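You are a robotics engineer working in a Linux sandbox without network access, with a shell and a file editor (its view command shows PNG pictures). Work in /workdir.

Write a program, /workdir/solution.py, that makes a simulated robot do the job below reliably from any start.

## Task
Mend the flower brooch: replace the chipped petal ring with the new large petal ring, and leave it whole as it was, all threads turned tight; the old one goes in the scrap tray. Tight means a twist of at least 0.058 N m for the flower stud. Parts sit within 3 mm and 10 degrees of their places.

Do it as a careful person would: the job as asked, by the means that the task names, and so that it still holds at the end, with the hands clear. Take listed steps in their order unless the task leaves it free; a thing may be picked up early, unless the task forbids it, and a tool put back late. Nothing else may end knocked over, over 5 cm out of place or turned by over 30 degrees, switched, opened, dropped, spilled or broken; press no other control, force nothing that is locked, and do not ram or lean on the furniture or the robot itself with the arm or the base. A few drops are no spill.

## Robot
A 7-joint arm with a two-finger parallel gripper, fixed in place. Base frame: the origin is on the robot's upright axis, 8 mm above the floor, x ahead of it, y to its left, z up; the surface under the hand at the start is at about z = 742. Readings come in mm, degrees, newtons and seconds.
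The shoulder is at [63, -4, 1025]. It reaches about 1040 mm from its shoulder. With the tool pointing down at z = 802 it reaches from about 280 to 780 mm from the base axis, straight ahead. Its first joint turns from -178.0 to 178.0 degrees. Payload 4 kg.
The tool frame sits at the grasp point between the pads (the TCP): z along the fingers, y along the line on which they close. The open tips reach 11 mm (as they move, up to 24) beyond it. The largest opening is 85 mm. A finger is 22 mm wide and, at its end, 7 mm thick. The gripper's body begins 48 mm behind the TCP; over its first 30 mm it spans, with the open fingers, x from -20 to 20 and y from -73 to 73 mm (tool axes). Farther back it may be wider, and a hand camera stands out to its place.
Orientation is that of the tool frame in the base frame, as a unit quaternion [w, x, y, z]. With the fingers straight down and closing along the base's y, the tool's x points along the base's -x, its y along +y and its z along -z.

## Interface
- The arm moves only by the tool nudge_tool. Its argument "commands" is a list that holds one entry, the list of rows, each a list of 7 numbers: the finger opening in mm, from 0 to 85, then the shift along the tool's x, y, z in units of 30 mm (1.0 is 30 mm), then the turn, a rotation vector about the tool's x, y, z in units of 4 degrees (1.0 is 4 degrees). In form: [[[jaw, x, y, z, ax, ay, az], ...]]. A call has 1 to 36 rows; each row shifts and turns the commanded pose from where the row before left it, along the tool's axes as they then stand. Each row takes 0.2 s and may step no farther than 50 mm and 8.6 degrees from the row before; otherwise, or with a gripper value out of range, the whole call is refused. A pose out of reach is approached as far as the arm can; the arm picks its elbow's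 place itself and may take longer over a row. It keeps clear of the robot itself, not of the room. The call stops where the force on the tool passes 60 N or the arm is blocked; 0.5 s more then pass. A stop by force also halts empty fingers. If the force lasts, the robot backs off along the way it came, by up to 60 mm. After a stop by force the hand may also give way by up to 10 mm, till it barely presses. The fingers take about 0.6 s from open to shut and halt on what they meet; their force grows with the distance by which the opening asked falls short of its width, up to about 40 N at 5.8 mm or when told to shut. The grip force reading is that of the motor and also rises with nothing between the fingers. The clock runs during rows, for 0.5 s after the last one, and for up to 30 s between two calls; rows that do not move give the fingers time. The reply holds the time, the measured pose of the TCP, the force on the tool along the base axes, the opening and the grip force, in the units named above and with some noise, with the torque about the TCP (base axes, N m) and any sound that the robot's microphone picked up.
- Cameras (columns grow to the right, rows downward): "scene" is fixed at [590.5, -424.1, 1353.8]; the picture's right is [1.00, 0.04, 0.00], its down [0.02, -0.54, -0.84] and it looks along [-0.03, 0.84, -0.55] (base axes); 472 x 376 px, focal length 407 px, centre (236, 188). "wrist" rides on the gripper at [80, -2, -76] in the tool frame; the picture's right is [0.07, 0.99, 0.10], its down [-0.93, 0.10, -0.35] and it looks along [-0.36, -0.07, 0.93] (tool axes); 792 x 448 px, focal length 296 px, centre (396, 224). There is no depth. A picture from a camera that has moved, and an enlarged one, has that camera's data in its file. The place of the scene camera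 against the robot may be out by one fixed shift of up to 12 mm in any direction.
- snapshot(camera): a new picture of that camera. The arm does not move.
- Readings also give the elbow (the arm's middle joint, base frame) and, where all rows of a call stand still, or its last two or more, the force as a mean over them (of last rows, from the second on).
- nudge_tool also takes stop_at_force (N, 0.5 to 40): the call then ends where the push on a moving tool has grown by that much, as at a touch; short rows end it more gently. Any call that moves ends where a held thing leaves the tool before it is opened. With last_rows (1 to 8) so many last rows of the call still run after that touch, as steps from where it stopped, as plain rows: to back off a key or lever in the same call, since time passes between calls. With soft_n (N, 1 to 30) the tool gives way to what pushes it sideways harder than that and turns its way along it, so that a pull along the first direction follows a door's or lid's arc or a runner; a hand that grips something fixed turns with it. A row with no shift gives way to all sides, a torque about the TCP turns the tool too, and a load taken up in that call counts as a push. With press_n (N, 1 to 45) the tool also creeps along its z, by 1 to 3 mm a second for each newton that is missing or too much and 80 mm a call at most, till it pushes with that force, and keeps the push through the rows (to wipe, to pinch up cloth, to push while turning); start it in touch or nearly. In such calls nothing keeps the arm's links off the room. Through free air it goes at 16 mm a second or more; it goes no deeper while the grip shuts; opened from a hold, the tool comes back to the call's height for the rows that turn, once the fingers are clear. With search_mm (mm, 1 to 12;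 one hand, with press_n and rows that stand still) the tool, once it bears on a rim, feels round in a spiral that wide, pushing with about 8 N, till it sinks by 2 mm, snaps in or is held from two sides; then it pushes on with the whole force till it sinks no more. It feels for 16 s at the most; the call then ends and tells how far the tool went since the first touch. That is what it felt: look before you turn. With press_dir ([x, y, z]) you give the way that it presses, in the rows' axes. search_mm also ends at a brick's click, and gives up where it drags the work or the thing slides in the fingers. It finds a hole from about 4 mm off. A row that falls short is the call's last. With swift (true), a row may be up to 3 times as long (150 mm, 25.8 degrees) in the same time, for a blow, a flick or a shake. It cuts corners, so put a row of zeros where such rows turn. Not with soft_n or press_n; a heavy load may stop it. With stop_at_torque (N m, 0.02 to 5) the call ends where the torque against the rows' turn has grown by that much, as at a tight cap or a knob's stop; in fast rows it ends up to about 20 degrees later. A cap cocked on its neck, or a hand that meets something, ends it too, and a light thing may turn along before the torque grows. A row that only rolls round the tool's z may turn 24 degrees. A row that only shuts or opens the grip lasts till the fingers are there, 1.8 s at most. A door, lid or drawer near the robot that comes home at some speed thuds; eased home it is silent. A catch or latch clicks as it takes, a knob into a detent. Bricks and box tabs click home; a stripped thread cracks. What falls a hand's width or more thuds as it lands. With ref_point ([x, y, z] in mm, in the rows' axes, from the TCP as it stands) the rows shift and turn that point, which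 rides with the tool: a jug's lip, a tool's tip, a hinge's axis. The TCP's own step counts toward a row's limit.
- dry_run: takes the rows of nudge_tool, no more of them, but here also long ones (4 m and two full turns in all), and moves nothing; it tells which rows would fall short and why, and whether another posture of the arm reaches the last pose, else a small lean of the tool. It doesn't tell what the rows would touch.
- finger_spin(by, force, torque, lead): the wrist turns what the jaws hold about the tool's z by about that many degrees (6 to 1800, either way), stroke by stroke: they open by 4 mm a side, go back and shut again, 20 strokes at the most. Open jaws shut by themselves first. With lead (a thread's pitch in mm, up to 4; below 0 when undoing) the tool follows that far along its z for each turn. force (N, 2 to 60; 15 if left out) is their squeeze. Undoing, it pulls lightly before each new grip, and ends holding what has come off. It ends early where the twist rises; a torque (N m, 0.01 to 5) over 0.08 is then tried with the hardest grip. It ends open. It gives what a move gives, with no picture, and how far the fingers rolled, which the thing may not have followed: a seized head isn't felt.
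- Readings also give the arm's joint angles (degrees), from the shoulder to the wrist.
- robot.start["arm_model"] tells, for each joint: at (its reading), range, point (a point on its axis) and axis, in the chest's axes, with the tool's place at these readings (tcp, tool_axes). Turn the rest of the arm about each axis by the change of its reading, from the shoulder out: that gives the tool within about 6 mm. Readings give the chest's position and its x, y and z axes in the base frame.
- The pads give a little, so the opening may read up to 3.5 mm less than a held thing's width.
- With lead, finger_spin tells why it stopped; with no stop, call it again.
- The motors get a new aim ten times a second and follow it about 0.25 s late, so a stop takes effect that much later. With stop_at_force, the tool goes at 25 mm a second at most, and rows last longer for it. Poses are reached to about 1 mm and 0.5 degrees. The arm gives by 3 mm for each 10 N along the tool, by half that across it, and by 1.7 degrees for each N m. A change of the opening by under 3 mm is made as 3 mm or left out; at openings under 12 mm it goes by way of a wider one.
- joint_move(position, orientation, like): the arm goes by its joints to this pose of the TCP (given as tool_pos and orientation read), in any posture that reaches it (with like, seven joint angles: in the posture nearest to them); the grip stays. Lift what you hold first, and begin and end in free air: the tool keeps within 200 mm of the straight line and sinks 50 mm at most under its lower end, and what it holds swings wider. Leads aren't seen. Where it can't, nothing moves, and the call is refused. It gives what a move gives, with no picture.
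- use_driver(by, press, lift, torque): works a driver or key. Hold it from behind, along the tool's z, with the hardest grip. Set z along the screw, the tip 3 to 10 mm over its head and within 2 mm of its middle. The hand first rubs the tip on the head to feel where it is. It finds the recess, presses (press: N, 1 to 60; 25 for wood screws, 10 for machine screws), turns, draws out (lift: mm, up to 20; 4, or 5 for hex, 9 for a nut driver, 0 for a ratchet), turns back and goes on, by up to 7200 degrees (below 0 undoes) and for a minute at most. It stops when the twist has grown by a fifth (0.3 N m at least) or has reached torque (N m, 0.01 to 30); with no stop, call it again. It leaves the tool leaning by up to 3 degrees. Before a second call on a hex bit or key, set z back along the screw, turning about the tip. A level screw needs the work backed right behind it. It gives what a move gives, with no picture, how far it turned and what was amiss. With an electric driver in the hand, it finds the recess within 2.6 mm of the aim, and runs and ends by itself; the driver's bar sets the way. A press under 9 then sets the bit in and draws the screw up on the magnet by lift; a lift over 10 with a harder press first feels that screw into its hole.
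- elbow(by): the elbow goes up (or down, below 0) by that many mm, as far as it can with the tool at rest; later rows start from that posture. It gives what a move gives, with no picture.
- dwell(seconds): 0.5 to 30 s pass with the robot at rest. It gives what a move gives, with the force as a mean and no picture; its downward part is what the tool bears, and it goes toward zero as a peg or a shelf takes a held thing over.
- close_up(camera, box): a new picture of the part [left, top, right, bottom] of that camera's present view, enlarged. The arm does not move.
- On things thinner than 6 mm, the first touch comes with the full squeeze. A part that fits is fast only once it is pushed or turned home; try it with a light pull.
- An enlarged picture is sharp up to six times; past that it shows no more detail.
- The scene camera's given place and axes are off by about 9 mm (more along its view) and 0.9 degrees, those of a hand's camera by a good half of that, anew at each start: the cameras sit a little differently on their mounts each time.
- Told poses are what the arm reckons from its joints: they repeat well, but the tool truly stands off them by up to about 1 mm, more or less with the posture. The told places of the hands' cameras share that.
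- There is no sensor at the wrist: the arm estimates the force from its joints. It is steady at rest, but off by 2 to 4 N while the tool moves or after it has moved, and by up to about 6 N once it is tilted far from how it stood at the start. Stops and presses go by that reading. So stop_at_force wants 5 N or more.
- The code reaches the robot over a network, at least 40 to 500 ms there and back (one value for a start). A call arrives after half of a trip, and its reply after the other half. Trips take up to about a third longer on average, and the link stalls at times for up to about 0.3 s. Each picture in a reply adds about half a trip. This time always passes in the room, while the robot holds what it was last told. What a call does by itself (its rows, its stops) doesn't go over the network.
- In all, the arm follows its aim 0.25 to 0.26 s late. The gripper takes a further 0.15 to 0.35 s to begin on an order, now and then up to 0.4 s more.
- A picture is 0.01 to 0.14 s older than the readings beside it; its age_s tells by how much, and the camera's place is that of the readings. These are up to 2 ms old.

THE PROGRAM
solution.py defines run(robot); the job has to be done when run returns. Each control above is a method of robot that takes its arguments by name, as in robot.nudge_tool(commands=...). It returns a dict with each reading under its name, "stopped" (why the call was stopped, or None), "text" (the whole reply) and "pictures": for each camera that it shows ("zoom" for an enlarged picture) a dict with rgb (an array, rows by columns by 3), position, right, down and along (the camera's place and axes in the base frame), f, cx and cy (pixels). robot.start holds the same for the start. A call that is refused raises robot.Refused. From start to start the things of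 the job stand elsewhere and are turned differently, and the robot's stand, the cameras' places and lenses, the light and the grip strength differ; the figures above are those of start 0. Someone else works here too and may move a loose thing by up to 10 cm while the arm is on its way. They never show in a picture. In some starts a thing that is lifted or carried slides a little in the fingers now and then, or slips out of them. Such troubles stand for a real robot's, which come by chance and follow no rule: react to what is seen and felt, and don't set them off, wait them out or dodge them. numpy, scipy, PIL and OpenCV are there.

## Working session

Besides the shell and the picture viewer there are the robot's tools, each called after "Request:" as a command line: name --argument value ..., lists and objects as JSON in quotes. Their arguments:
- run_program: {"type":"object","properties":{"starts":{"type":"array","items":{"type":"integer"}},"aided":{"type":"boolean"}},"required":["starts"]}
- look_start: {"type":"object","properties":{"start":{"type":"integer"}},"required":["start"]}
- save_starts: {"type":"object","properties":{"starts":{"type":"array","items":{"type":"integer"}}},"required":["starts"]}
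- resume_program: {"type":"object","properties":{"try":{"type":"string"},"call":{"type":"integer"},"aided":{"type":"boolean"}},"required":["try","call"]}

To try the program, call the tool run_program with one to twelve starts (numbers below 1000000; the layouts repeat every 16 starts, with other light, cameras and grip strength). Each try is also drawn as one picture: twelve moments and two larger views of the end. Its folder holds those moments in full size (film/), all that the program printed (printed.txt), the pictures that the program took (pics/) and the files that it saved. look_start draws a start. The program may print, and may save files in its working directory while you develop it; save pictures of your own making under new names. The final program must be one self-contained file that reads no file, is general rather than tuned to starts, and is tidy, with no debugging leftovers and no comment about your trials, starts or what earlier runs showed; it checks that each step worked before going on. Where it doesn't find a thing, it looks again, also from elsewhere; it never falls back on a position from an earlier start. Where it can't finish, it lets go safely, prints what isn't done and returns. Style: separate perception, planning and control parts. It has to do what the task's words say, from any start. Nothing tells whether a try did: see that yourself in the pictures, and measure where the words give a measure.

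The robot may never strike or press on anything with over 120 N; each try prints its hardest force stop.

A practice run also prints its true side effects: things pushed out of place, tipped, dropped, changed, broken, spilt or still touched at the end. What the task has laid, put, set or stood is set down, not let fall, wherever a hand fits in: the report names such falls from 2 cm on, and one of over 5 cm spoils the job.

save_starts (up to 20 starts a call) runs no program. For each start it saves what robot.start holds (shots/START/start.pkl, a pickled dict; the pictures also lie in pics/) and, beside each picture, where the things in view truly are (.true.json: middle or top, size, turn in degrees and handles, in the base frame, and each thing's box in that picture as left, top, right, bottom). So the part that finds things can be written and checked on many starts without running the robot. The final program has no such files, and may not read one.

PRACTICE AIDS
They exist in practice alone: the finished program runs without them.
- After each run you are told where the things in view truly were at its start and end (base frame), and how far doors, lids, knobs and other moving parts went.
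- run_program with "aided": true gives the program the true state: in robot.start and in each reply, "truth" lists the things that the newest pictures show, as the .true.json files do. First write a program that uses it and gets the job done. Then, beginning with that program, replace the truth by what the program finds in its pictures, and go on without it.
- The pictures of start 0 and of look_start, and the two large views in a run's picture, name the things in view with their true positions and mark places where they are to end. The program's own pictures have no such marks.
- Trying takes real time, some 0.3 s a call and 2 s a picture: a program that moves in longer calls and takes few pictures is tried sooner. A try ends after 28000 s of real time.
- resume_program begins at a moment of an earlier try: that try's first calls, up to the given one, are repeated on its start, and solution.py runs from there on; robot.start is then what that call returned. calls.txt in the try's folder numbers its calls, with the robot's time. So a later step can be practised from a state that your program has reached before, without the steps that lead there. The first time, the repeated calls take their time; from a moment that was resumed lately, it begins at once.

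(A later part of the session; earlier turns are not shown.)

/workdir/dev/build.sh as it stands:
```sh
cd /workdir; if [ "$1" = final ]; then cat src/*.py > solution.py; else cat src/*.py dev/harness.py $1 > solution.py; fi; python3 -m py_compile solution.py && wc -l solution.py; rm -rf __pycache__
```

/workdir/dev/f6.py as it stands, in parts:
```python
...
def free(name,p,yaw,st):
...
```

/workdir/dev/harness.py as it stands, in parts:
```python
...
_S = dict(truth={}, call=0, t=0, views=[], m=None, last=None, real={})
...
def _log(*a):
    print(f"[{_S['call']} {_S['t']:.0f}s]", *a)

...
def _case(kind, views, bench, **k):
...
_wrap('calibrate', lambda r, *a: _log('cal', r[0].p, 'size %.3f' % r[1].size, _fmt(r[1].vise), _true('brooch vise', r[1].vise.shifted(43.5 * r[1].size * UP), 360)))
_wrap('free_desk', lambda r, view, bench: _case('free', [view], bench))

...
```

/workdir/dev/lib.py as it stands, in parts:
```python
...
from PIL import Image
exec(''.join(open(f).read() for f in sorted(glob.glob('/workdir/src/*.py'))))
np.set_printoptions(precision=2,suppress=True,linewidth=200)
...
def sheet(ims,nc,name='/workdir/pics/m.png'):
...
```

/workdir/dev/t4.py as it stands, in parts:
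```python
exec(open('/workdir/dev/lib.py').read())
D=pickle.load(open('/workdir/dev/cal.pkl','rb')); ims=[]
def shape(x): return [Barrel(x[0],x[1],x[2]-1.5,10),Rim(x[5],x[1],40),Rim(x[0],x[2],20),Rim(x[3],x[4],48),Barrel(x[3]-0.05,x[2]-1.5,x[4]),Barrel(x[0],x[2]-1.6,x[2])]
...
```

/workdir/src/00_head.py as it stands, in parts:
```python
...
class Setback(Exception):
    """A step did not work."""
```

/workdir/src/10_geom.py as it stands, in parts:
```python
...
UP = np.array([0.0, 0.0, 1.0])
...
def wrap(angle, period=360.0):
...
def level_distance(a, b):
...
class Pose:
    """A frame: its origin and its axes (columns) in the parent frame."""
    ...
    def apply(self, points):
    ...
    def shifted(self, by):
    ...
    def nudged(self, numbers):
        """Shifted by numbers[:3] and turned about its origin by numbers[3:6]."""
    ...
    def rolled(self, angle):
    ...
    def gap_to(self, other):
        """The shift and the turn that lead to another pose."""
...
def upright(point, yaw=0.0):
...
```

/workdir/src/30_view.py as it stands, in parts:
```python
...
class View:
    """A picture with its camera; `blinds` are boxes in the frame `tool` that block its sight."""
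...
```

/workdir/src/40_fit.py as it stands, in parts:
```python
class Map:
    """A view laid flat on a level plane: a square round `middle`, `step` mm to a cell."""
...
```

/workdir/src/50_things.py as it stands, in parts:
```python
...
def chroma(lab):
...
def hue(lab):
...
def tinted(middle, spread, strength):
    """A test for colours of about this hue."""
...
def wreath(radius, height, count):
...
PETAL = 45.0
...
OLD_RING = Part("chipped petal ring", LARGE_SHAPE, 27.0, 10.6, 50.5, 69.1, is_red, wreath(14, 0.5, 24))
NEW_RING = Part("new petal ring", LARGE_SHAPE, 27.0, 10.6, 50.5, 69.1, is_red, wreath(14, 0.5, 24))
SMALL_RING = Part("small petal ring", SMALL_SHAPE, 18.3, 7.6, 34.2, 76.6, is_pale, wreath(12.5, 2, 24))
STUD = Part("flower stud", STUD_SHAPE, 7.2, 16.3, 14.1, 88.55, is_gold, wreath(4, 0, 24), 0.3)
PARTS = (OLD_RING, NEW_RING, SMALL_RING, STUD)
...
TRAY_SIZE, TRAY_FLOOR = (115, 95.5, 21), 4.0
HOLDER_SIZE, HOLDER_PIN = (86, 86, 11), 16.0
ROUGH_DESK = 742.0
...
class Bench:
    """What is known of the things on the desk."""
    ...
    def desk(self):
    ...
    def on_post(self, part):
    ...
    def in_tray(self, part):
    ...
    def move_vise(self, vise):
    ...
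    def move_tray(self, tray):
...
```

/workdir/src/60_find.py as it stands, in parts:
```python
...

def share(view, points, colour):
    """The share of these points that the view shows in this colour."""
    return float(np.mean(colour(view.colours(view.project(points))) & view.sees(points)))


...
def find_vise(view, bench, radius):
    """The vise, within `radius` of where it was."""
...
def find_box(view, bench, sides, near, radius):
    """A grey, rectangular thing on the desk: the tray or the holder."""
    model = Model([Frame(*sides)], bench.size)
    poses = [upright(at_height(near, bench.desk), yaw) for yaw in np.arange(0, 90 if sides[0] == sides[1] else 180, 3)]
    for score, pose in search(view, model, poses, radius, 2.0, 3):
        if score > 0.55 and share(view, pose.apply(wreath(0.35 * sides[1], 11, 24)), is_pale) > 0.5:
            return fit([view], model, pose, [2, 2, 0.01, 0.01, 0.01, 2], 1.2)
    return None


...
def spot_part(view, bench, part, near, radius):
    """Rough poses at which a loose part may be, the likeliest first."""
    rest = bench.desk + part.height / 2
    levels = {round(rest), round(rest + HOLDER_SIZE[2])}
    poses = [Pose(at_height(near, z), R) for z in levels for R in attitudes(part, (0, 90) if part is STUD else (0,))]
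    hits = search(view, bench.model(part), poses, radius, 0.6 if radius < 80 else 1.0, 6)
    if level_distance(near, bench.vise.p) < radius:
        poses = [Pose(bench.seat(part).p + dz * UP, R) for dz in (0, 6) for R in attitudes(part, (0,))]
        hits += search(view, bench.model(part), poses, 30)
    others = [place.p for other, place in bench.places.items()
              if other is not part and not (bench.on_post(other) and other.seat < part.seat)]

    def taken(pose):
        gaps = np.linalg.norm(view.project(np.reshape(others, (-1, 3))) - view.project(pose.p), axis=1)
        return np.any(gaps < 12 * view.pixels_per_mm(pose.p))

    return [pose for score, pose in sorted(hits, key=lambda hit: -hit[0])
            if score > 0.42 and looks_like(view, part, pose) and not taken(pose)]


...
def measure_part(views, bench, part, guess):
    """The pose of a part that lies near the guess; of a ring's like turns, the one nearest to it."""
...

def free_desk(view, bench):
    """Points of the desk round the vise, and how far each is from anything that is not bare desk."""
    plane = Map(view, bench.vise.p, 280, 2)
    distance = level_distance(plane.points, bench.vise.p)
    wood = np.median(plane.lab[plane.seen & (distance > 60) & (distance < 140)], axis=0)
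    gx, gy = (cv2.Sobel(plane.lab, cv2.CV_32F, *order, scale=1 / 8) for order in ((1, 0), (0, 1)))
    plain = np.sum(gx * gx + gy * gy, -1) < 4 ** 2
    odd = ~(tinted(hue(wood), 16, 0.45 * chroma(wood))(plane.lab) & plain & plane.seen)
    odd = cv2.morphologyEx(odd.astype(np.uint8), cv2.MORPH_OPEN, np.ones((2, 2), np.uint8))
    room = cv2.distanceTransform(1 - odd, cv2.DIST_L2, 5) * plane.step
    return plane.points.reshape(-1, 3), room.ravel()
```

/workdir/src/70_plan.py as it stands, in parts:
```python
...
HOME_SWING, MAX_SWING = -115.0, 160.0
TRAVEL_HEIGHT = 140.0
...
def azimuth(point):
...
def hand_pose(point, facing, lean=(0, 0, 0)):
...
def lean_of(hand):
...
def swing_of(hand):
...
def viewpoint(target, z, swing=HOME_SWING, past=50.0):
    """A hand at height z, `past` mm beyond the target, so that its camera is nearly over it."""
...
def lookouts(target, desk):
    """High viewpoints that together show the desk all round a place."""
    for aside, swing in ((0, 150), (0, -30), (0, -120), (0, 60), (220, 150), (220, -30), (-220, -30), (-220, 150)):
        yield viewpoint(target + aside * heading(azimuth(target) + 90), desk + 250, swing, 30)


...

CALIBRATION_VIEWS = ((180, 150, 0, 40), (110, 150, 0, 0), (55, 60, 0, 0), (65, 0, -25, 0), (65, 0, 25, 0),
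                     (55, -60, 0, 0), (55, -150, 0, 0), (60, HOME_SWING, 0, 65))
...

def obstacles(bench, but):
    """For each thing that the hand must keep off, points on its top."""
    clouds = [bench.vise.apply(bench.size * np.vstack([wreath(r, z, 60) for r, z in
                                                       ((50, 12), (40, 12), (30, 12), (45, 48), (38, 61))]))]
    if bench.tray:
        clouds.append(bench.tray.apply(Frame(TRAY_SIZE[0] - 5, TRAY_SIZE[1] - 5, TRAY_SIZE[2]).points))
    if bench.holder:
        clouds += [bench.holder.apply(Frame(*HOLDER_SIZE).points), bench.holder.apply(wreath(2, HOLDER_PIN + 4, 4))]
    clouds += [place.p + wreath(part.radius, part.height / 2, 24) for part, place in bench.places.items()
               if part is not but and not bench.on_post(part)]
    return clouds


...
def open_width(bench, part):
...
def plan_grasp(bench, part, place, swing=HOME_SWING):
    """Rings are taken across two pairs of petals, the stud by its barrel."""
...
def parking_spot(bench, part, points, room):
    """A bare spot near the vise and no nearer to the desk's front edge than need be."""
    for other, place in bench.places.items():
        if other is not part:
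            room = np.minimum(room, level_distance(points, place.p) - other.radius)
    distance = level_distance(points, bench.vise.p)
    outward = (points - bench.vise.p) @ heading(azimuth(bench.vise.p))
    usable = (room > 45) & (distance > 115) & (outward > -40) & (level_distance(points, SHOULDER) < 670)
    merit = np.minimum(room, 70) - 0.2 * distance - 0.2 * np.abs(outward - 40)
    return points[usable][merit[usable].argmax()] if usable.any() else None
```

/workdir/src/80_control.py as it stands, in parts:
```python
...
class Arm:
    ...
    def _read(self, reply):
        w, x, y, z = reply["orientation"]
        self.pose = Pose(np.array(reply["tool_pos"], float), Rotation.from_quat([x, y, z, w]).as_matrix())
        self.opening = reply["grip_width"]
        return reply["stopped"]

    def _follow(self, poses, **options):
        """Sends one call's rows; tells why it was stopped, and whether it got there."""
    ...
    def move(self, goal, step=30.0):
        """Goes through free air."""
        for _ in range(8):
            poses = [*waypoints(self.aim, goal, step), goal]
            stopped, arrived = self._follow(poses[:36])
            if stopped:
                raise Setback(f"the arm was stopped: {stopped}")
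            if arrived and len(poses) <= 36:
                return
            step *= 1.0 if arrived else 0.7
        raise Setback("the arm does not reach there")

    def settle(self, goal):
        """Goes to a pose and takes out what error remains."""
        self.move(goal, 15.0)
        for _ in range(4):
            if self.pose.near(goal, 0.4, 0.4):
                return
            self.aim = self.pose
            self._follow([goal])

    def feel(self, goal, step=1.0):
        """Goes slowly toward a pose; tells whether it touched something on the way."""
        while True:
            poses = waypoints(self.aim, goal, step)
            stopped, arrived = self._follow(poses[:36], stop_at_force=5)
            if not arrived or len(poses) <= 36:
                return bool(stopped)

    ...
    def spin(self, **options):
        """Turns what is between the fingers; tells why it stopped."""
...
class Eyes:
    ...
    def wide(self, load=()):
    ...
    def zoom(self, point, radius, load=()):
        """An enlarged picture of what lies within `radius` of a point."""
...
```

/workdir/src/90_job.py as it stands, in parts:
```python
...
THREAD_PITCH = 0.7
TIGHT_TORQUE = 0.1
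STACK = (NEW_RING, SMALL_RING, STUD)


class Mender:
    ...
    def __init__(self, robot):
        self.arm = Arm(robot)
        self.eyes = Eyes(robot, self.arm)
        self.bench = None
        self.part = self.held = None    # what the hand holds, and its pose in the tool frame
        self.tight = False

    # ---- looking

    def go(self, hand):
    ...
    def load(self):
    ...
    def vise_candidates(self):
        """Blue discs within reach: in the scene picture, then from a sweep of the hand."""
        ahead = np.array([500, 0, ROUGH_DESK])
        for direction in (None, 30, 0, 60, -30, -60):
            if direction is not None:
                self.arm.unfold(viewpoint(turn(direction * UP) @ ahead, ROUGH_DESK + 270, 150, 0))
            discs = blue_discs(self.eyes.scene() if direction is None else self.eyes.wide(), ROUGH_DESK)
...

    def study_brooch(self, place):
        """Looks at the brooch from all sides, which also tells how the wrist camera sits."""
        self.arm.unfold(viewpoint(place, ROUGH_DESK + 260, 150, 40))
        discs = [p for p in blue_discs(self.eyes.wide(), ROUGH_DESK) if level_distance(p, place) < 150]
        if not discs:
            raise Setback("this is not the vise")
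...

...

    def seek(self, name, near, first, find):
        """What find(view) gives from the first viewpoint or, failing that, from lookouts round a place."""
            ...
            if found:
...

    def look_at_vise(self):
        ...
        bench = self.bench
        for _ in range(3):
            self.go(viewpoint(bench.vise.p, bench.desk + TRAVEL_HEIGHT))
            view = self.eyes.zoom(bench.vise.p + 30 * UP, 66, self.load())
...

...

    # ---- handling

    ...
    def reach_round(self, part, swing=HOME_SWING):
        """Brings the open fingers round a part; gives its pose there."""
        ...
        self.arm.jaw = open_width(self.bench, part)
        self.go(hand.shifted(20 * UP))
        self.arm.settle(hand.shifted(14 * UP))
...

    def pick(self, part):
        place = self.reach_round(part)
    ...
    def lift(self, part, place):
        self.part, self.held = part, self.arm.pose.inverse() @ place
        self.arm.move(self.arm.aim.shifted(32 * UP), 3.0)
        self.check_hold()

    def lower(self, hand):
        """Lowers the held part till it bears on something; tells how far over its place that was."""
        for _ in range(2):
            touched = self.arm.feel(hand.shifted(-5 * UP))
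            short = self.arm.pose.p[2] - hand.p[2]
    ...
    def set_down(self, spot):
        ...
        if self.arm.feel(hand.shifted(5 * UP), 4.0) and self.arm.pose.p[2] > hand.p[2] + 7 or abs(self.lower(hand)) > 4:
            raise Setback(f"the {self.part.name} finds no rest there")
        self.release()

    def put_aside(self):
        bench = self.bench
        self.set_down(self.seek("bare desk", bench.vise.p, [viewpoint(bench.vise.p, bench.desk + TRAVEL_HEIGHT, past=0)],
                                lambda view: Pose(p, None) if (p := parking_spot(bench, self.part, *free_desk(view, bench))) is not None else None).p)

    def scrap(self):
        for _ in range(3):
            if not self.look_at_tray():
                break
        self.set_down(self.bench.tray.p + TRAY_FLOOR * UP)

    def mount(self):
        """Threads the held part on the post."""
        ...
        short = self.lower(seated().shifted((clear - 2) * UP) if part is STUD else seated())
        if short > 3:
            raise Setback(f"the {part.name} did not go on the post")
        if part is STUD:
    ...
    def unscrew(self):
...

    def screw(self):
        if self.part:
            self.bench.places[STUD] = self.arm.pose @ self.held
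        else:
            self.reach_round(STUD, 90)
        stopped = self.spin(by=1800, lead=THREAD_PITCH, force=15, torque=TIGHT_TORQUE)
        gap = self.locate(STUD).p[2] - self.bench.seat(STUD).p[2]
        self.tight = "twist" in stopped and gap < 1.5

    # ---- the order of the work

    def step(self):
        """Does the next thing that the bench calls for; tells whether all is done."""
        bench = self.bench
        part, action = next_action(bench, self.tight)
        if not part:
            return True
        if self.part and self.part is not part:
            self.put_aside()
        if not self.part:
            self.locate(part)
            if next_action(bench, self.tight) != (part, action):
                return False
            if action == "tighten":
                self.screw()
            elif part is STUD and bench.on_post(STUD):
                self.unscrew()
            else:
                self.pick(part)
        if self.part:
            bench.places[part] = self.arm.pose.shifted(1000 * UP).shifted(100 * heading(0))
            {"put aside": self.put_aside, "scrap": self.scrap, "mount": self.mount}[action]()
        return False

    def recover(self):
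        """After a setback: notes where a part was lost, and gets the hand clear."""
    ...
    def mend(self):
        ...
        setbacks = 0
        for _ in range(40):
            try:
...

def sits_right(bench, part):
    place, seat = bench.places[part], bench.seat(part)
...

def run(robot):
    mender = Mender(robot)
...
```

```bash
cd /workdir && python3 - <<'E'
def sub(p,*pairs):
    s=open(p).read()
    for a,b in pairs:
        assert s.count(a)==1,(p,a,s.count(a))
        s=s.replace(a,b)
    open(p,'w').write(s)
def between(p,a,b,new):
    s=open(p).read(); i=s.index(a); j=s.index(b,i) if b else len(s); open(p,'w').write(s[:i]+new+s[j:])
open('/workdir/dev/ed.py','w').write('''
def sub(p,*pairs):
    p='/workdir/'+p; s=open(p).read()
    for a,b in pairs:
        assert s.count(a)==1,(p,a,s.count(a))
        s=s.replace(a,b)
    open(p,'w').write(s)
def between(p,a,b,new):
    p='/workdir/'+p; s=open(p).read(); i=s.index(a); j=s.index(b,i+1) if b else len(s); open(p,'w').write(s[:i]+new+s[j:])
''')
exec(open('/workdir/dev/ed.py').read())
P='src/70_plan.py'
sub(P,("((0, 150), (0, -30), (0, -120), (0, 60), (220, 150), (220, -30), (-220, -30), (-220, 150))","((0, -115), (0, 65), (0, 150), (0, -25), (220, -25), (220, 150), (-220, 150), (-220, -25))"))
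between(P,"CALIBRATION_VIEWS =","def obstacles",'''CALIBRATION_VIEWS = ((180, 0, 0, 20), (110, 140, 0, 0), (55, 80, 0, 0), (65, 0, -25, 0), (65, 0, 25, 0),
                     (55, -40, 0, 0), (55, -145, 0, 0), (60, HOME_SWING, 0, 65))


def waypoints(start, goal, step, last_joint):
    """Poses along a straight line, turning the way round that the last joint allows."""
    first = last_joint + wrap(swing_of(start) - last_joint)
    roll = wrap(swing_of(goal) - first)
    swings = first, first + roll if abs(roll) < 15 else swing_of(goal)
    ends = [np.r_[hand.p, azimuth(hand.p) + swing, lean_of(hand)] for hand, swing in zip((start, goal), swings)]
    change = ends[1] - ends[0]
    count = max(1, np.linalg.norm(change[:3]) / step, abs(change[3]) / 8 + np.linalg.norm(change[4:]) / 3)
    return [hand_pose(way[:3], way[3], way[4:]) for way in np.linspace(*ends, math.ceil(count) + 1)[1:]]


''')
sub(P,("return points[usable][merit[usable].argmax()] if","return upright(points[usable][merit[usable].argmax()]) if"))
open('/workdir/'+P,'a').write('''def sits_right(bench, ring):
    if not bench.on_post(ring):
        return False
    place, seat = bench.places[ring], bench.seat(ring)
    return np.linalg.norm(place.p - seat.p) < 2.2 and place.tilt < 5 and abs(wrap(place.yaw - seat.yaw, PETAL)) < 4


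def next_action(bench, tight):
    """The part to deal with next and what to do with it; None when the job is done."""
    stack = sorted(filter(bench.on_post, PARTS), key=lambda part: bench.places[part].p[2])
    if OLD_RING in stack[:-1]:
        return stack[-1], "put aside"
    if not bench.in_tray(OLD_RING):
        return OLD_RING, "scrap"
    for ring in (NEW_RING, SMALL_RING):
        if not sits_right(bench, ring):
            return (stack[-1], "put aside") if any(part.seat > ring.seat for part in stack) else (ring, "mount")
    if STUD not in stack:
        return STUD, "mount"
    return None if tight else (STUD, "tighten")


''')
C='src/80_control.py'
sub(C,('self.opening = reply["grip_width"]','self.opening, self.last_joint = reply["grip_width"], reply["joint angles"][-1]'),
 ("[*waypoints(self.aim, goal, step), goal]","[*waypoints(self.aim, goal, step, self.last_joint), goal]"),
 ("poses = waypoints(self.aim, goal, step)\n","poses = waypoints(self.aim, goal, step, self.last_joint)\n"))
between(C,"    def settle","    def feel",'''    def settle(self, goal):
        """Goes to a pose and takes out what error remains."""
        self.move(goal, 5.0)
        for _ in range(3):
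            if self.pose.near(goal, 0.9, 0.6):
                return
            self.aim = goal.nudged(0.6 * np.concatenate(goal.gap_to(self.pose)))
            self._follow([goal])

''')
F='src/60_find.py'
sub(F,("""        if score > 0.55 and share(view, pose.apply(wreath(0.35 * sides[1], 11, 24)), is_pale) > 0.5:
""","""        if score > 0.58 and in_reach(pose.p) and share(view, pose.apply(wreath(0.35 * sides[1], 11, 24)), is_pale) > 0.5:
"""),("def share(","def in_reach(point):\n    return 230 < math.hypot(*point[:2]) < 860\n\n\ndef share("),
("if score > 0.42 and looks_like","if score > 0.42 and in_reach(pose.p) and looks_like"))
J='src/90_job.py'
sub(J,("STACK = (NEW_RING, SMALL_RING, STUD)\n",""),("ROUGH_DESK + 270, 150, 0)","ROUGH_DESK + 270, 0, 0)"),("np.array([500, 0, ROUGH_DESK])","np.array([620, 0, ROUGH_DESK])"),("ROUGH_DESK + 260, 150, 40)","ROUGH_DESK + 260, 0, 20)"))
between(J,"    def seek(","    # ---- handling",'''    def seek(self, name, find, first=()):
        """What find(view) gives from the first viewpoints or, failing that, from lookouts over the desk."""
        for hand in (*first, *lookouts(self.bench.vise.p, self.bench.desk)):
            self.go(hand)
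            found = find(self.eyes.wide(self.load()))
            if found:
                return found
        raise Setback(f"the {name} was not found")

    def look_at_vise(self):
        """Finds the vise from above, and moves what is on its post along with it."""
        bench = self.bench
        for _ in range(3):
            self.go(viewpoint(bench.vise.p, bench.desk + TRAVEL_HEIGHT))
            view = self.eyes.zoom(bench.vise.p + 30 * UP, 66, self.load())
            close = find_vise(view, bench, 25)
            bench.move_vise(close or self.seek("vise", lambda wide: find_vise(wide, bench, 200)))
            if close:
                return view
        raise Setback("the vise cannot be made out")

    def look_at_tray(self):
        """Finds the tray, till two looks agree."""
        bench = self.bench
        for _ in range(4):
            known = bench.tray
            first = [viewpoint(known.p, bench.desk + TRAVEL_HEIGHT + 20, past=40)] if known else []
            bench.move_tray(self.seek("scrap tray", lambda view: find_box(view, bench, TRAY_SIZE, view.tool.p, 380), first))
            if known and level_distance(known.p, bench.tray.p) < 15:
                return
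        raise Setback("the scrap tray cannot be made out")

    def glance(self, part, guess, earlier=()):
        view = self.eyes.zoom(guess.p, part.radius + 14)
        return measure_part([*earlier, view], self.bench, part, guess)

    def examine(self, part, near, above=None):
        """Looks for a part near a place, from above and then from where it would be taken."""
        bench = self.bench
        if not above:
            self.go(viewpoint(near, bench.desk + TRAVEL_HEIGHT))
            above = self.eyes.zoom(near, part.radius + 30)
        for rough in spot_part(above, bench, part, near, 30)[:2]:
            if part is NEW_RING and level_distance(rough.p, bench.vise.p) > 30:
                bench.holder = find_box(self.eyes.wide(), bench, HOLDER_SIZE, rough.p, 110)
            rough = rough.rolled(PETAL * round((bench.places[part].yaw - rough.yaw) / PETAL))
            self.arm.jaw = open_width(bench, part) + 10
            self.go(plan_grasp(bench, part, upright(rough.p, rough.yaw)).shifted(30 * UP))
            place = self.glance(part, rough, [above])
            if place:
                return place
        return None

    def locate(self, part):
        """Finds a part and measures how it lies."""
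        bench = self.bench
        above = self.look_at_vise() if bench.on_post(part) else None
        near = bench.places[part].p

        def among_all(view):
            found = (self.examine(part, rough.p) for rough in spot_part(view, bench, part, near, 350)[:3])
            return next(filter(None, found), None)

        bench.places[part] = self.examine(part, near, above) or self.seek(part.name, among_all)
        return bench.places[part]

    def survey(self):
        """Makes sure of the tray and the new ring before anything is taken apart."""
        bench = self.bench
        bench.tray = self.seek("scrap tray", lambda view: find_box(view, bench, TRAY_SIZE, view.tool.p, 380))
        bench.places[NEW_RING] = self.seek(NEW_RING.name, lambda view: spot_part(view, bench, NEW_RING, view.tool.p, 380))[0]

''')
between(J,"        self.go(hand.shifted(20 * UP))","    def pick",'''        self.go(hand.shifted(24 * UP))
        self.arm.settle(hand.shifted(14 * UP))
        if self.arm.feel(hand, 2.0) and self.arm.pose.p[2] > hand.p[2] + 1.5:
            raise Setback(f"something is in the way at the {part.name}")
        return place

''')
sub(J,("""        self.arm.move(self.arm.aim.shifted(32 * UP), 3.0)
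""","""        del self.bench.places[part]
        self.arm.move(self.arm.aim.shifted(32 * UP), 3.0)
"""),("        for _ in range(2):\n            touched","        for _ in range(3):\n            touched"),
("        if short > 3:\n","        if short > (3 if part is STUD else clear - 6):\n"))
between(J,"    def put_aside","    def mount",'''    def put_aside(self):
        bench = self.bench
        first = [viewpoint(bench.vise.p, bench.desk + TRAVEL_HEIGHT + 30, past=0)]
        self.set_down(self.seek("bare desk", lambda view: parking_spot(bench, self.part, *free_desk(view, bench)), first).p)

    def scrap(self):
        self.look_at_tray()
        self.set_down(self.bench.tray.p + TRAY_FLOOR * UP)

''')
between(J,"    def screw(","    def recover",'''    def screw(self):
        turns = 200 if self.part else 1800
        if self.part:
            self.bench.places[STUD] = self.arm.pose @ self.held
        else:
            self.reach_round(STUD, 90)
        if "twist" in self.spin(by=turns, lead=THREAD_PITCH, force=15, torque=TIGHT_TORQUE):
            self.tight = self.locate(STUD).p[2] - self.bench.seat(STUD).p[2] < 1.5

    # ---- the order of the work

    def step(self):
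        """Does the next thing that the bench calls for; tells whether all is done."""
        bench = self.bench
        todo = next_action(bench, self.tight)
        if not todo:
            return True
        part, action = todo
        if self.part and self.part is not part:
            self.put_aside()
        elif self.part:
            {"put aside": self.put_aside, "scrap": self.scrap, "mount": self.mount}[action]()
        else:
            self.locate(part)
            if next_action(bench, self.tight) != todo:
                return False
            if action == "tighten":
                self.screw()
            elif part is STUD and bench.on_post(STUD):
                self.unscrew()
            else:
                self.pick(part)
        return False

''')
between(J,"def sits_right","def run(","")
E
cat >> dev/lib.py <<'E'
PN={p.name:p for p in PARTS}
def _P(x): return None if x is None else Pose(*x)
def getview(run,n):
    d=pickle.load(open(f'/workdir/runs/{run}/v{n:04d}.pkl','rb')); pic=dict(d['pic']); pic['rgb']=cv2.imdecode(pic['rgb'],1)
    v=View(pic,_P(d['corr']),_P(d['tool']),d['blinds']); v.truth=d['truth']; v.n=n; v.run=run; return v
def cases(run,kind=None):
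    with open(f'/workdir/runs/{run}/cases.pkl','rb') as f:
        while True:
            try: d=pickle.load(f)
            except EOFError: return
            if kind and d['kind']!=kind: continue
            d['bench']=Bench(d['size'],_P(d['vise']),_P(d['tray']),_P(d['holder']),{PN[k]:_P(v) for k,v in d['places'].items()})
            for k in('guess','result'):
                if k in d: d[k]=_P(d[k])
            if 'part' in d: d['part']=PN[d['part']]
            d['run']=run
            yield d
def runs(pat): return sorted(p.split('/')[-2] for p in glob.glob(f'/workdir/runs/{pat}/cases.pkl'))
E
cat > dev/free.py <<'E'
exec(open('/workdir/dev/lib.py').read())
ims=[]
for r in runs(sys.argv[1]):
    for c in list(cases(r,'free'))[:int(sys.argv[2])]:
        v=getview(r,c['views'][0]); b=c['bench']; pts,room=free_desk(v,b); m=Map(v,b.vise.p,280,2)
        im=(cv2.cvtColor(m.lab,cv2.COLOR_Lab2RGB)*255*m.seen[...,None]).astype(np.uint8); R=room.reshape(im.shape[:2])
        im[(R==0)&m.seen]=im[(R==0)&m.seen]//2+np.array([0,100,100],np.uint8)
        s=parking_spot(b,SMALL_RING if STUD in b.places else STUD,pts,room)
        if s: cv2.circle(im,tuple(int(x) for x in (s.p-b.vise.p)[:2]/2+140),20,(255,255,255),1)
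        cv2.putText(im,r[4:]+' %d'%v.n,(2,12),0,.4,(255,255,255)); ims.append(im)
sheet(ims,6)
E
python3 dev/free.py 008_start4 6; sh dev/build.sh
```

```text
1367 solution.py
```

View /workdir/pics/m.png

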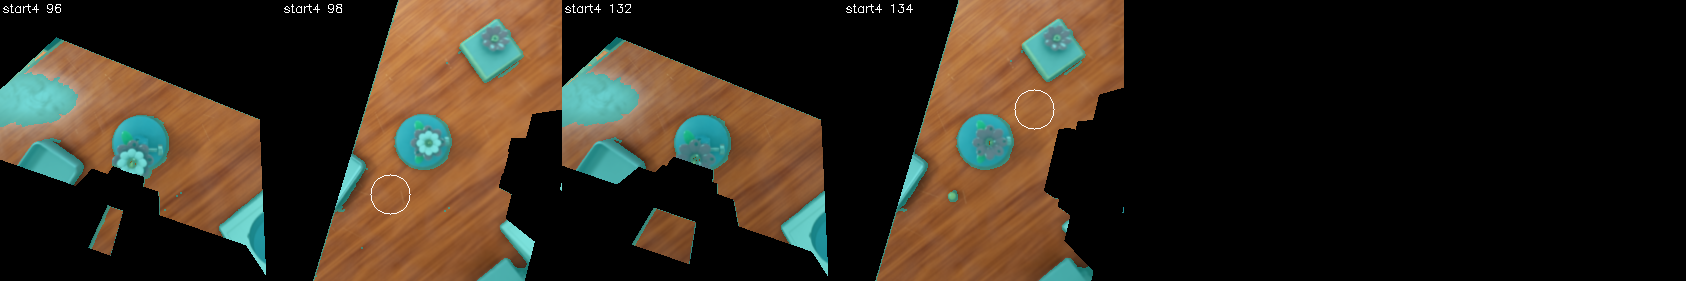

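```bash
cd /workdir && python3 - <<'E'
exec(open('/workdir/dev/ed.py').read())
between('src/60_find.py',"def free_desk",None,'''def bare_desk(plane, vise):
    """Which cells of a map show plain wood like that round the vise."""
    distance = level_distance(plane.points, vise.p)
    around = plane.seen & (distance > 60) & (distance < 140)
    if not around.any():
        return around
    wood = np.median(plane.lab[around], axis=0)
    gx, gy = (cv2.Sobel(plane.lab, cv2.CV_32F, *order, scale=1 / 8) for order in ((1, 0), (0, 1)))
    bare = tinted(hue(wood), 16, 0.45 * chroma(wood))(plane.lab) & (np.sum(gx * gx + gy * gy, -1) < 16) & plane.seen
    _, labels, stats, _ = cv2.connectedComponentsWithStats((~bare).astype(np.uint8))
    return bare | (stats[labels, cv2.CC_STAT_AREA] * plane.step ** 2 < 100)


def free_desk(views, vise):
    """Points of the desk round the vise, and how far each is from anything that is not bare desk."""
    planes = [Map(view, vise.p, 280, 2) for view in views]
    bare = np.any([bare_desk(plane, vise) for plane in planes], axis=0)
    room = cv2.distanceTransform(bare.astype(np.uint8), cv2.DIST_L2, 5) * planes[0].step
    return planes[0].points.reshape(-1, 3), room.ravel()


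''')
sub('src/70_plan.py',("((0, -115), (0, 65), (0, 150), (0, -25),","((0, 150), (0, -115), (0, -25), (0, 65),"),("swing, 30)","swing, 0)"))
J='src/90_job.py'
between(J,"    def survey","    # ---- handling",'''    def survey(self):
        """Makes sure of the tray and the new ring before anything is taken apart."""
        bench, rings = self.bench, []

        def find_both(view):
            self.overviews.append(view)
            bench.tray = bench.tray or find_box(view, bench, TRAY_SIZE, view.tool.p, 380)
            rings.extend(rings or spot_part(view, bench, NEW_RING, view.tool.p, 380))
            return bench.tray and rings and len(self.overviews) > 1

        self.seek("scrap tray or the new petal ring", find_both)
        bench.places[NEW_RING] = rings[0]

''')
between(J,"    def put_aside","    def scrap",'''    def put_aside(self):
        def spot_in(*views):
            self.overviews += views
            return self.overviews and parking_spot(self.bench, self.part, *free_desk(self.overviews, self.bench.vise))

        self.set_down((spot_in() or self.seek("bare desk", spot_in)).p)

''')
sub(J,("        self.tight = False\n\n    # ---- looking","        self.overviews = []\n        self.tight = False\n\n    # ---- looking"),
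("""            raise Setback(f"the {self.part.name} finds no rest""","""            self.overviews.clear()
            raise Setback(f"the {self.part.name} finds no rest"""),("range(40)","range(60)"))
sub('dev/harness.py',("lambda r, view, bench: _case('free', [view], bench)","lambda r, views, vise: _case('free', views, _S['m'].bench)"))
sub('dev/free.py',("free_desk(v,b)","free_desk([getview(r,n) for n in c['views']],b.vise)"))
# keep the reply short: log to a file
sub('dev/harness.py',("""    print(f"[{_S['call']} {_S['t']:.0f}s]", *a)""","""    with open('log.txt', 'a') as o: _print(f"[{_S['call']} {_S['t']:.0f}s]", *a, file=o)

_print = print
def print(*a, **k):
    _print(*a, **k)
    if 'file' not in k: _log('>>', *a)"""))
E
sh dev/build.sh
```

```text
1391 solution.py
```

Request:
run_program --starts '[0,1,2,3,5,6,7,8]' --aided true

```text
start 0: the program ran to its end; ended at 932 s after 283 calls; force stops 0; side effects: none; picture: runs/010_start0/film.png
truly, at the start (base frame, mm): brooch vise middle [583.0, 286.0, 785.0], turned -34.0 degrees; large petal ring middle [731.0, 163.0, 758.0], turned -21.0 degrees; small petal ring middle [583.0, 286.0, 818.0], turned -34.0 degrees; flower stud middle [583.0, 286.0, 830.0], turned -179.0 degrees; chipped petal ring middle [583.0, 286.0, 810.0], turned -34.0 degrees; brooch scrap top [389.0, 403.0, 746.0], turned -59.0 degrees; scrap tray middle [389.0, 403.0, 753.0], turned -59.0 degrees; petal holder middle [716.0, 182.0, 750.0], turned -21.0 degrees
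truly, at the end (base frame, mm): brooch vise middle [583.0, 285.0, 785.0], turned -34.0 degrees; large petal ring middle [584.0, 286.0, 810.0], turned -34.0 degrees; small petal ring middle [584.0, 285.0, 817.0], turned 100.0 degrees; flower stud middle [583.0, 285.0, 829.0], turned 5.0 degrees; chipped petal ring middle [389.0, 404.0, 751.0], turned 130.0 degrees; brooch scrap top [389.0, 403.0, 746.0], turned -59.0 degrees; petal holder middle [716.0, 182.0, 750.0], turned -21.0 degrees; scrap tray middle [389.0, 403.0, 753.0], turned -59.0 degrees; leaflet middle [927.0, 444.0, 937.0], turned -46.0 degrees; label printer power button middle [749.0, 641.0, 830.0], slid to -0.0 (shut 0.0, open 2.0)
truly, parts that move: label printer power button slides from 0 (shut) to 2 (open) mm: -0 at the start, -0 to -0 on the way, -0 at the end; label printer lid turns from 0 (shut) to 100 (open) degrees: -0 at the start, -0 to -0 on the way, -0 at the end; label printer print button slides from 0 (shut) to 2 (open) mm: -0 at the start, -0 to -0 on the way, -0 at the end; code scanner power button slides from 0 (shut) to 2 (open) mm: -0 at the start, -0 to -0 on the way, -0 at the end; earring drawer slides from 0 (shut) to 392 (open) mm: 0 at the start, 0 to 0 on the way, 0 at the end; seal embosser handle turns from 0 (shut) to 18 (open) degrees: -0 at the start, -0 to -0 on the way, -0 at the end
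Trying again: the arm was stopped: stopped in row 8: the held thing left the tool; the commanded pose is now the measured one.
The brooch is mended.

start 1: the program ran to its end; ended at 763 s after 234 calls; force stops 0; side effects: none; picture: runs/010_start1/film.png
truly, at the start (base frame, mm): brooch vise middle [501.0, 263.0, 802.0], turned -77.0 degrees; large petal ring middle [698.0, 138.0, 775.0], turned 53.0 degrees; small petal ring middle [501.0, 263.0, 836.0], turned -77.0 degrees; flower stud middle [501.0, 263.0, 848.0], turned -77.0 degrees; chipped petal ring middle [501.0, 263.0, 828.0], turned -77.0 degrees; brooch scrap top [383.0, 412.0, 762.0], turned -70.0 degrees; scrap tray middle [383.0, 412.0, 769.0], turned -70.0 degrees
truly, at the end (base frame, mm): brooch vise middle [501.0, 263.0, 802.0], turned -77.0 degrees; large petal ring middle [502.0, 263.0, 828.0], turned -32.0 degrees; small petal ring middle [501.0, 263.0, 836.0], turned -77.0 degrees; flower stud middle [501.0, 263.0, 848.0], turned -149.0 degrees; chipped petal ring middle [385.0, 414.0, 767.0], turned 10.0 degrees; brooch scrap top [383.0, 412.0, 762.0], turned -70.0 degrees; scrap tray middle [383.0, 412.0, 769.0], turned -70.0 degrees; petal holder middle [684.0, 149.0, 767.0], turned -25.0 degrees; label printer print button middle [752.0, 599.0, 846.0], slid to -0.0 (shut 0.0, open 2.0)
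truly, parts that move: label printer print button slides from 0 (shut) to 2 (open) mm: -0 at the start, -0 to -0 on the way, -0 at the end; label printer power button slides from 0 (shut) to 2 (open) mm: -0 at the start, -0 to -0 on the way, -0 at the end; label printer lid turns from 0 (shut) to 100 (open) degrees: -0 at the start, -0 to -0 on the way, -0 at the end; code scanner power button slides from 0 (shut) to 2 (open) mm: -0 at the start, -0 to -0 on the way, -0 at the end
Trying again: something is in the way at the flower stud.
The brooch is mended.

start 2: the program ran to its end; ended at 824 s after 260 calls; force stops 0; side effects: none; picture: runs/010_start2/film.png
truly, at the start (base frame, mm): brooch vise middle [505.0, 460.0, 797.0], turned -15.0 degrees; large petal ring middle [562.0, 294.0, 770.0], turned -41.0 degrees; small petal ring middle [505.0, 460.0, 829.0], turned -15.0 degrees; flower stud middle [505.0, 460.0, 841.0], turned 137.0 degrees; chipped petal ring middle [505.0, 460.0, 821.0], turned -15.0 degrees; brooch scrap top [235.0, 539.0, 758.0], turned -18.0 degrees
truly, at the end (base frame, mm): brooch vise middle [505.0, 460.0, 797.0], turned -16.0 degrees; large petal ring middle [505.0, 461.0, 821.0], turned -60.0 degrees; small petal ring middle [505.0, 461.0, 829.0], turned -16.0 degrees; flower stud middle [505.0, 460.0, 840.0], turned 59.0 degrees; chipped petal ring middle [236.0, 540.0, 763.0], turned 110.0 degrees; brooch scrap top [235.0, 539.0, 758.0], turned -18.0 degrees; petal holder middle [563.0, 326.0, 762.0], turned -44.0 degrees; leaflet middle [776.0, 604.0, 949.0], turned -41.0 degrees; label printer print button middle [642.0, 743.0, 842.0], slid to -0.0 (shut 0.0, open 2.0); scrap tray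 middle [235.0, 539.0, 765.0], turned -18.0 degrees; label printer power button middle [589.0, 787.0, 842.0], slid to -0.0 (shut 0.0, open 2.0); label printer middle [628.0, 778.0, 797.0], turned -40.0 degrees; label printer lid middle [664.0, 821.0, 852.0], turned to -0.0 degrees (shut 0.0, open 100.0); tape roll middle [785.0, 693.0, 1237.0], turned -41.0 degrees; label roll middle [663.0, 819.0, 797.0], turned -130.0 degrees
truly, parts that move: label printer power button slides from 0 (shut) to 2 (open) mm: -0 at the start, -0 to -0 on the way, -0 at the end; label printer lid turns from 0 (shut) to 100 (open) degrees: -0 at the start, -0 to -0 on the way, -0 at the end; code scanner power button slides from 0 (shut) to 2 (open) mm: -0 at the start, -0 to -0 on the way, -0 at the end; label printer print button slides from 0 (shut) to 2 (open) mm: -0 at the start, -0 to -0 on the way, -0 at the end; seal embosser handle turns from 0 (shut) to 18 (open) degrees: -0 at the start, -0 to -0 on the way, -0 at the end
Trying again: something is in the way at the small petal ring.
The brooch is mended.

start 3: the program ran to its end; ended at 912 s after 307 calls; force stops 0; side effects: none; picture: runs/010_start3/film.png
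truly, at the start (base frame, mm): brooch vise middle [551.0, 179.0, 796.0], turned -81.0 degrees; large petal ring middle [659.0, 94.0, 758.0], turned -36.0 degrees; small petal ring middle [551.0, 179.0, 828.0], turned -81.0 degrees; flower stud middle [551.0, 179.0, 840.0], turned -81.0 degrees; chipped petal ring middle [551.0, 179.0, 821.0], turned -81.0 degrees; brooch scrap top [487.0, 373.0, 757.0], turned -31.0 degrees; petal holder middle [760.0, 62.0, 761.0], turned -40.0 degrees; scrap tray middle [487.0, 373.0, 764.0], turned -31.0 degrees
truly, at the end (base frame, mm): brooch vise middle [551.0, 179.0, 796.0], turned -81.0 degrees; large petal ring middle [550.0, 179.0, 821.0], turned -36.0 degrees; small petal ring middle [550.0, 179.0, 828.0], turned -81.0 degrees; flower stud middle [551.0, 179.0, 840.0], turned -175.0 degrees; chipped petal ring middle [489.0, 371.0, 762.0], turned -70.0 degrees; brooch scrap top [487.0, 373.0, 757.0], turned -31.0 degrees; scrap tray middle [487.0, 373.0, 764.0], turned -31.0 degrees; petal holder middle [760.0, 62.0, 761.0], turned -40.0 degrees; leaflet middle [935.0, 293.0, 948.0], turned -54.0 degrees; label printer print button middle [848.0, 470.0, 841.0], slid to -0.0 (shut 0.0, open 2.0)
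truly, parts that move: label printer print button slides from 0 (shut) to 2 (open) mm: -0 at the start, -0 to -0 on the way, -0 at the end; label printer power button slides from 0 (shut) to 2 (open) mm: -0 at the start, -0 to -0 on the way, -0 at the end; label printer lid turns from 0 (shut) to 100 (open) degrees: -0 at the start, -0 to -0 on the way, -0 at the end
The brooch is mended.

start 5: the program ran to its end; ended at 569 s after 152 calls; force stops 0; side effects: none; picture: runs/010_start5/film.png
truly, at the start (base frame, mm): brooch vise middle [536.0, 334.0, 797.0], turned -7.0 degrees; large petal ring middle [721.0, 127.0, 769.0], turned -86.0 degrees; small petal ring middle [536.0, 334.0, 830.0], turned -7.0 degrees; flower stud middle [536.0, 334.0, 841.0], turned -7.0 degrees; chipped petal ring middle [536.0, 334.0, 822.0], turned -7.0 degrees; brooch scrap top [497.0, 531.0, 757.0], turned -55.0 degrees; petal holder middle [733.0, 157.0, 762.0], turned -53.0 degrees
truly, at the end (base frame, mm): brooch vise middle [536.0, 334.0, 797.0], turned -7.0 degrees; large petal ring middle [721.0, 127.0, 769.0], turned -86.0 degrees; small petal ring middle [536.0, 334.0, 830.0], turned -7.0 degrees; flower stud middle [637.0, 259.0, 762.0], turned -64.0 degrees; chipped petal ring middle [536.0, 334.0, 822.0], turned -7.0 degrees; brooch scrap top [497.0, 531.0, 757.0], turned -55.0 degrees; petal holder middle [733.0, 157.0, 762.0], turned -53.0 degrees
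truly, parts that move: label printer power button slides from 0 (shut) to 2 (open) mm: -0 at the start, -0 to -0 on the way, -0 at the end
Trying again: the small petal ring is not in the fingers.
Trying again: the chipped petal ring was not found.
Trying again: the chipped petal ring was not found.
Trying again: the chipped petal ring was not found.
Not done: the chipped petal ring was not found.

start 6: the program ran to its end; ended at 745 s after 245 calls; force stops 0; side effects: none; picture: runs/010_start6/film.png
truly, at the start (base frame, mm): brooch vise middle [574.0, 362.0, 797.0], turned -95.0 degrees; large petal ring middle [689.0, 327.0, 761.0], turned 143.0 degrees; small petal ring middle [574.0, 362.0, 829.0], turned -95.0 degrees; flower stud middle [574.0, 362.0, 841.0], turned -95.0 degrees; chipped petal ring middle [574.0, 362.0, 822.0], turned -95.0 degrees; brooch scrap top [497.0, 586.0, 759.0], turned -54.0 degrees
truly, at the end (base frame, mm): brooch vise middle [574.0, 362.0, 797.0], turned -95.0 degrees; large petal ring middle [574.0, 362.0, 822.0], turned 130.0 degrees; small petal ring middle [574.0, 362.0, 829.0], turned -95.0 degrees; flower stud middle [574.0, 362.0, 841.0], turned -59.0 degrees; chipped petal ring middle [501.0, 586.0, 765.0], turned 160.0 degrees; brooch scrap top [497.0, 586.0, 759.0], turned -54.0 degrees; petal holder middle [787.0, 290.0, 763.0], turned -21.0 degrees; scrap tray middle [497.0, 586.0, 766.0], turned -54.0 degrees
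truly, parts that move: label printer print button slides from 0 (shut) to 2 (open) mm: -0 at the start, -0 to -0 on the way, -0 at the end; label printer power button slides from 0 (shut) to 2 (open) mm: -0 at the start, -0 to -0 on the way, -0 at the end; code scanner power button slides from 0 (shut) to 2 (open) mm: -0 at the start, -0 to -0 on the way, -0 at the end; label printer lid turns from 0 (shut) to 100 (open) degrees: -0 at the start, -0 to -0 on the way, -0 at the end
The brooch is mended.

start 7: the program ran to its end; ended at 675 s after 226 calls; force stops 0; side effects: none; picture: runs/010_start7/film.png
truly, at the start (base frame, mm): brooch vise middle [456.0, 444.0, 792.0], turned -78.0 degrees; large petal ring middle [544.0, 281.0, 764.0], turned -5.0 degrees; small petal ring middle [456.0, 444.0, 826.0], turned -78.0 degrees; flower stud middle [456.0, 444.0, 839.0], turned -78.0 degrees; chipped petal ring middle [456.0, 444.0, 818.0], turned -78.0 degrees; brooch scrap top [265.0, 520.0, 751.0], turned -48.0 degrees; scrap tray middle [265.0, 520.0, 758.0], turned -48.0 degrees; petal holder middle [563.0, 306.0, 756.0], turned -46.0 degrees
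truly, at the end (base frame, mm): brooch vise middle [456.0, 444.0, 792.0], turned -78.0 degrees; large petal ring middle [456.0, 443.0, 818.0], turned 12.0 degrees; small petal ring middle [456.0, 444.0, 826.0], turned -79.0 degrees; flower stud middle [456.0, 444.0, 839.0], turned 11.0 degrees; chipped petal ring middle [265.0, 515.0, 757.0], turned -20.0 degrees; brooch scrap top [265.0, 520.0, 751.0], turned -48.0 degrees; petal holder middle [563.0, 306.0, 756.0], turned -46.0 degrees; scrap tray middle [265.0, 520.0, 758.0], turned -48.0 degrees; label printer print button middle [631.0, 722.0, 835.0], slid to -0.0 (shut 0.0, open 2.0); label printer power button middle [578.0, 765.0, 835.0], slid to -0.0 (shut 0.0, open 2.0); leaflet middle [789.0, 604.0, 942.0], turned -41.0 degrees; label printer middle [617.0, 757.0, 790.0], turned -39.0 degrees; label printer lid middle [652.0, 800.0, 845.0], turned to -0.0 degrees (shut 0.0, open 100.0)
truly, parts that move: label printer print button slides from 0 (shut) to 2 (open) mm: -0 at the start, -0 to -0 on the way, -0 at the end; label printer power button slides from 0 (shut) to 2 (open) mm: -0 at the start, -0 to -0 on the way, -0 at the end; label printer lid turns from 0 (shut) to 100 (open) degrees: -0 at the start, -0 to -0 on the way, -0 at the end
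The brooch is mended.

start 8: the program ran to its end; ended at 616 s after 203 calls; force stops 0; side effects: none; picture: runs/010_start8/film.png
truly, at the start (base frame, mm): brooch vise middle [445.0, 297.0, 787.0], turned -12.0 degrees; large petal ring middle [648.0, 165.0, 748.0], turned -80.0 degrees; small petal ring middle [445.0, 297.0, 820.0], turned -12.0 degrees; flower stud middle [445.0, 297.0, 832.0], turned -12.0 degrees; chipped petal ring middle [445.0, 297.0, 812.0], turned -12.0 degrees; brooch scrap top [349.0, 428.0, 747.0], turned -17.0 degrees; scrap tray middle [349.0, 428.0, 753.0], turned -17.0 degrees
truly, at the end (base frame, mm): brooch vise middle [445.0, 298.0, 787.0], turned -12.0 degrees; large petal ring middle [445.0, 297.0, 812.0], turned -58.0 degrees; small petal ring middle [445.0, 297.0, 820.0], turned -14.0 degrees; flower stud middle [445.0, 298.0, 832.0], turned -118.0 degrees; chipped petal ring middle [349.0, 429.0, 752.0], turned 0.0 degrees; brooch scrap top [349.0, 428.0, 747.0], turned -17.0 degrees; scrap tray middle [349.0, 428.0, 753.0], turned -17.0 degrees; petal holder middle [655.0, 262.0, 751.0], turned -47.0 degrees
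truly, parts that move: label printer power button slides from 0 (shut) to 2 (open) mm: -0 at the start, -0 to -0 on the way, -0 at the end; label printer print button slides from 0 (shut) to 2 (open) mm: -0 at the start, -0 to -0 on the way, -0 at the end; label printer lid turns from 0 (shut) to 100 (open) degrees: -0 at the start, -0 to -0 on the way, -0 at the end; code scanner power button slides from 0 (shut) to 2 (open) mm: -0 at the start, -0 to -0 on the way, -0 at the end
The brooch is mended.
```

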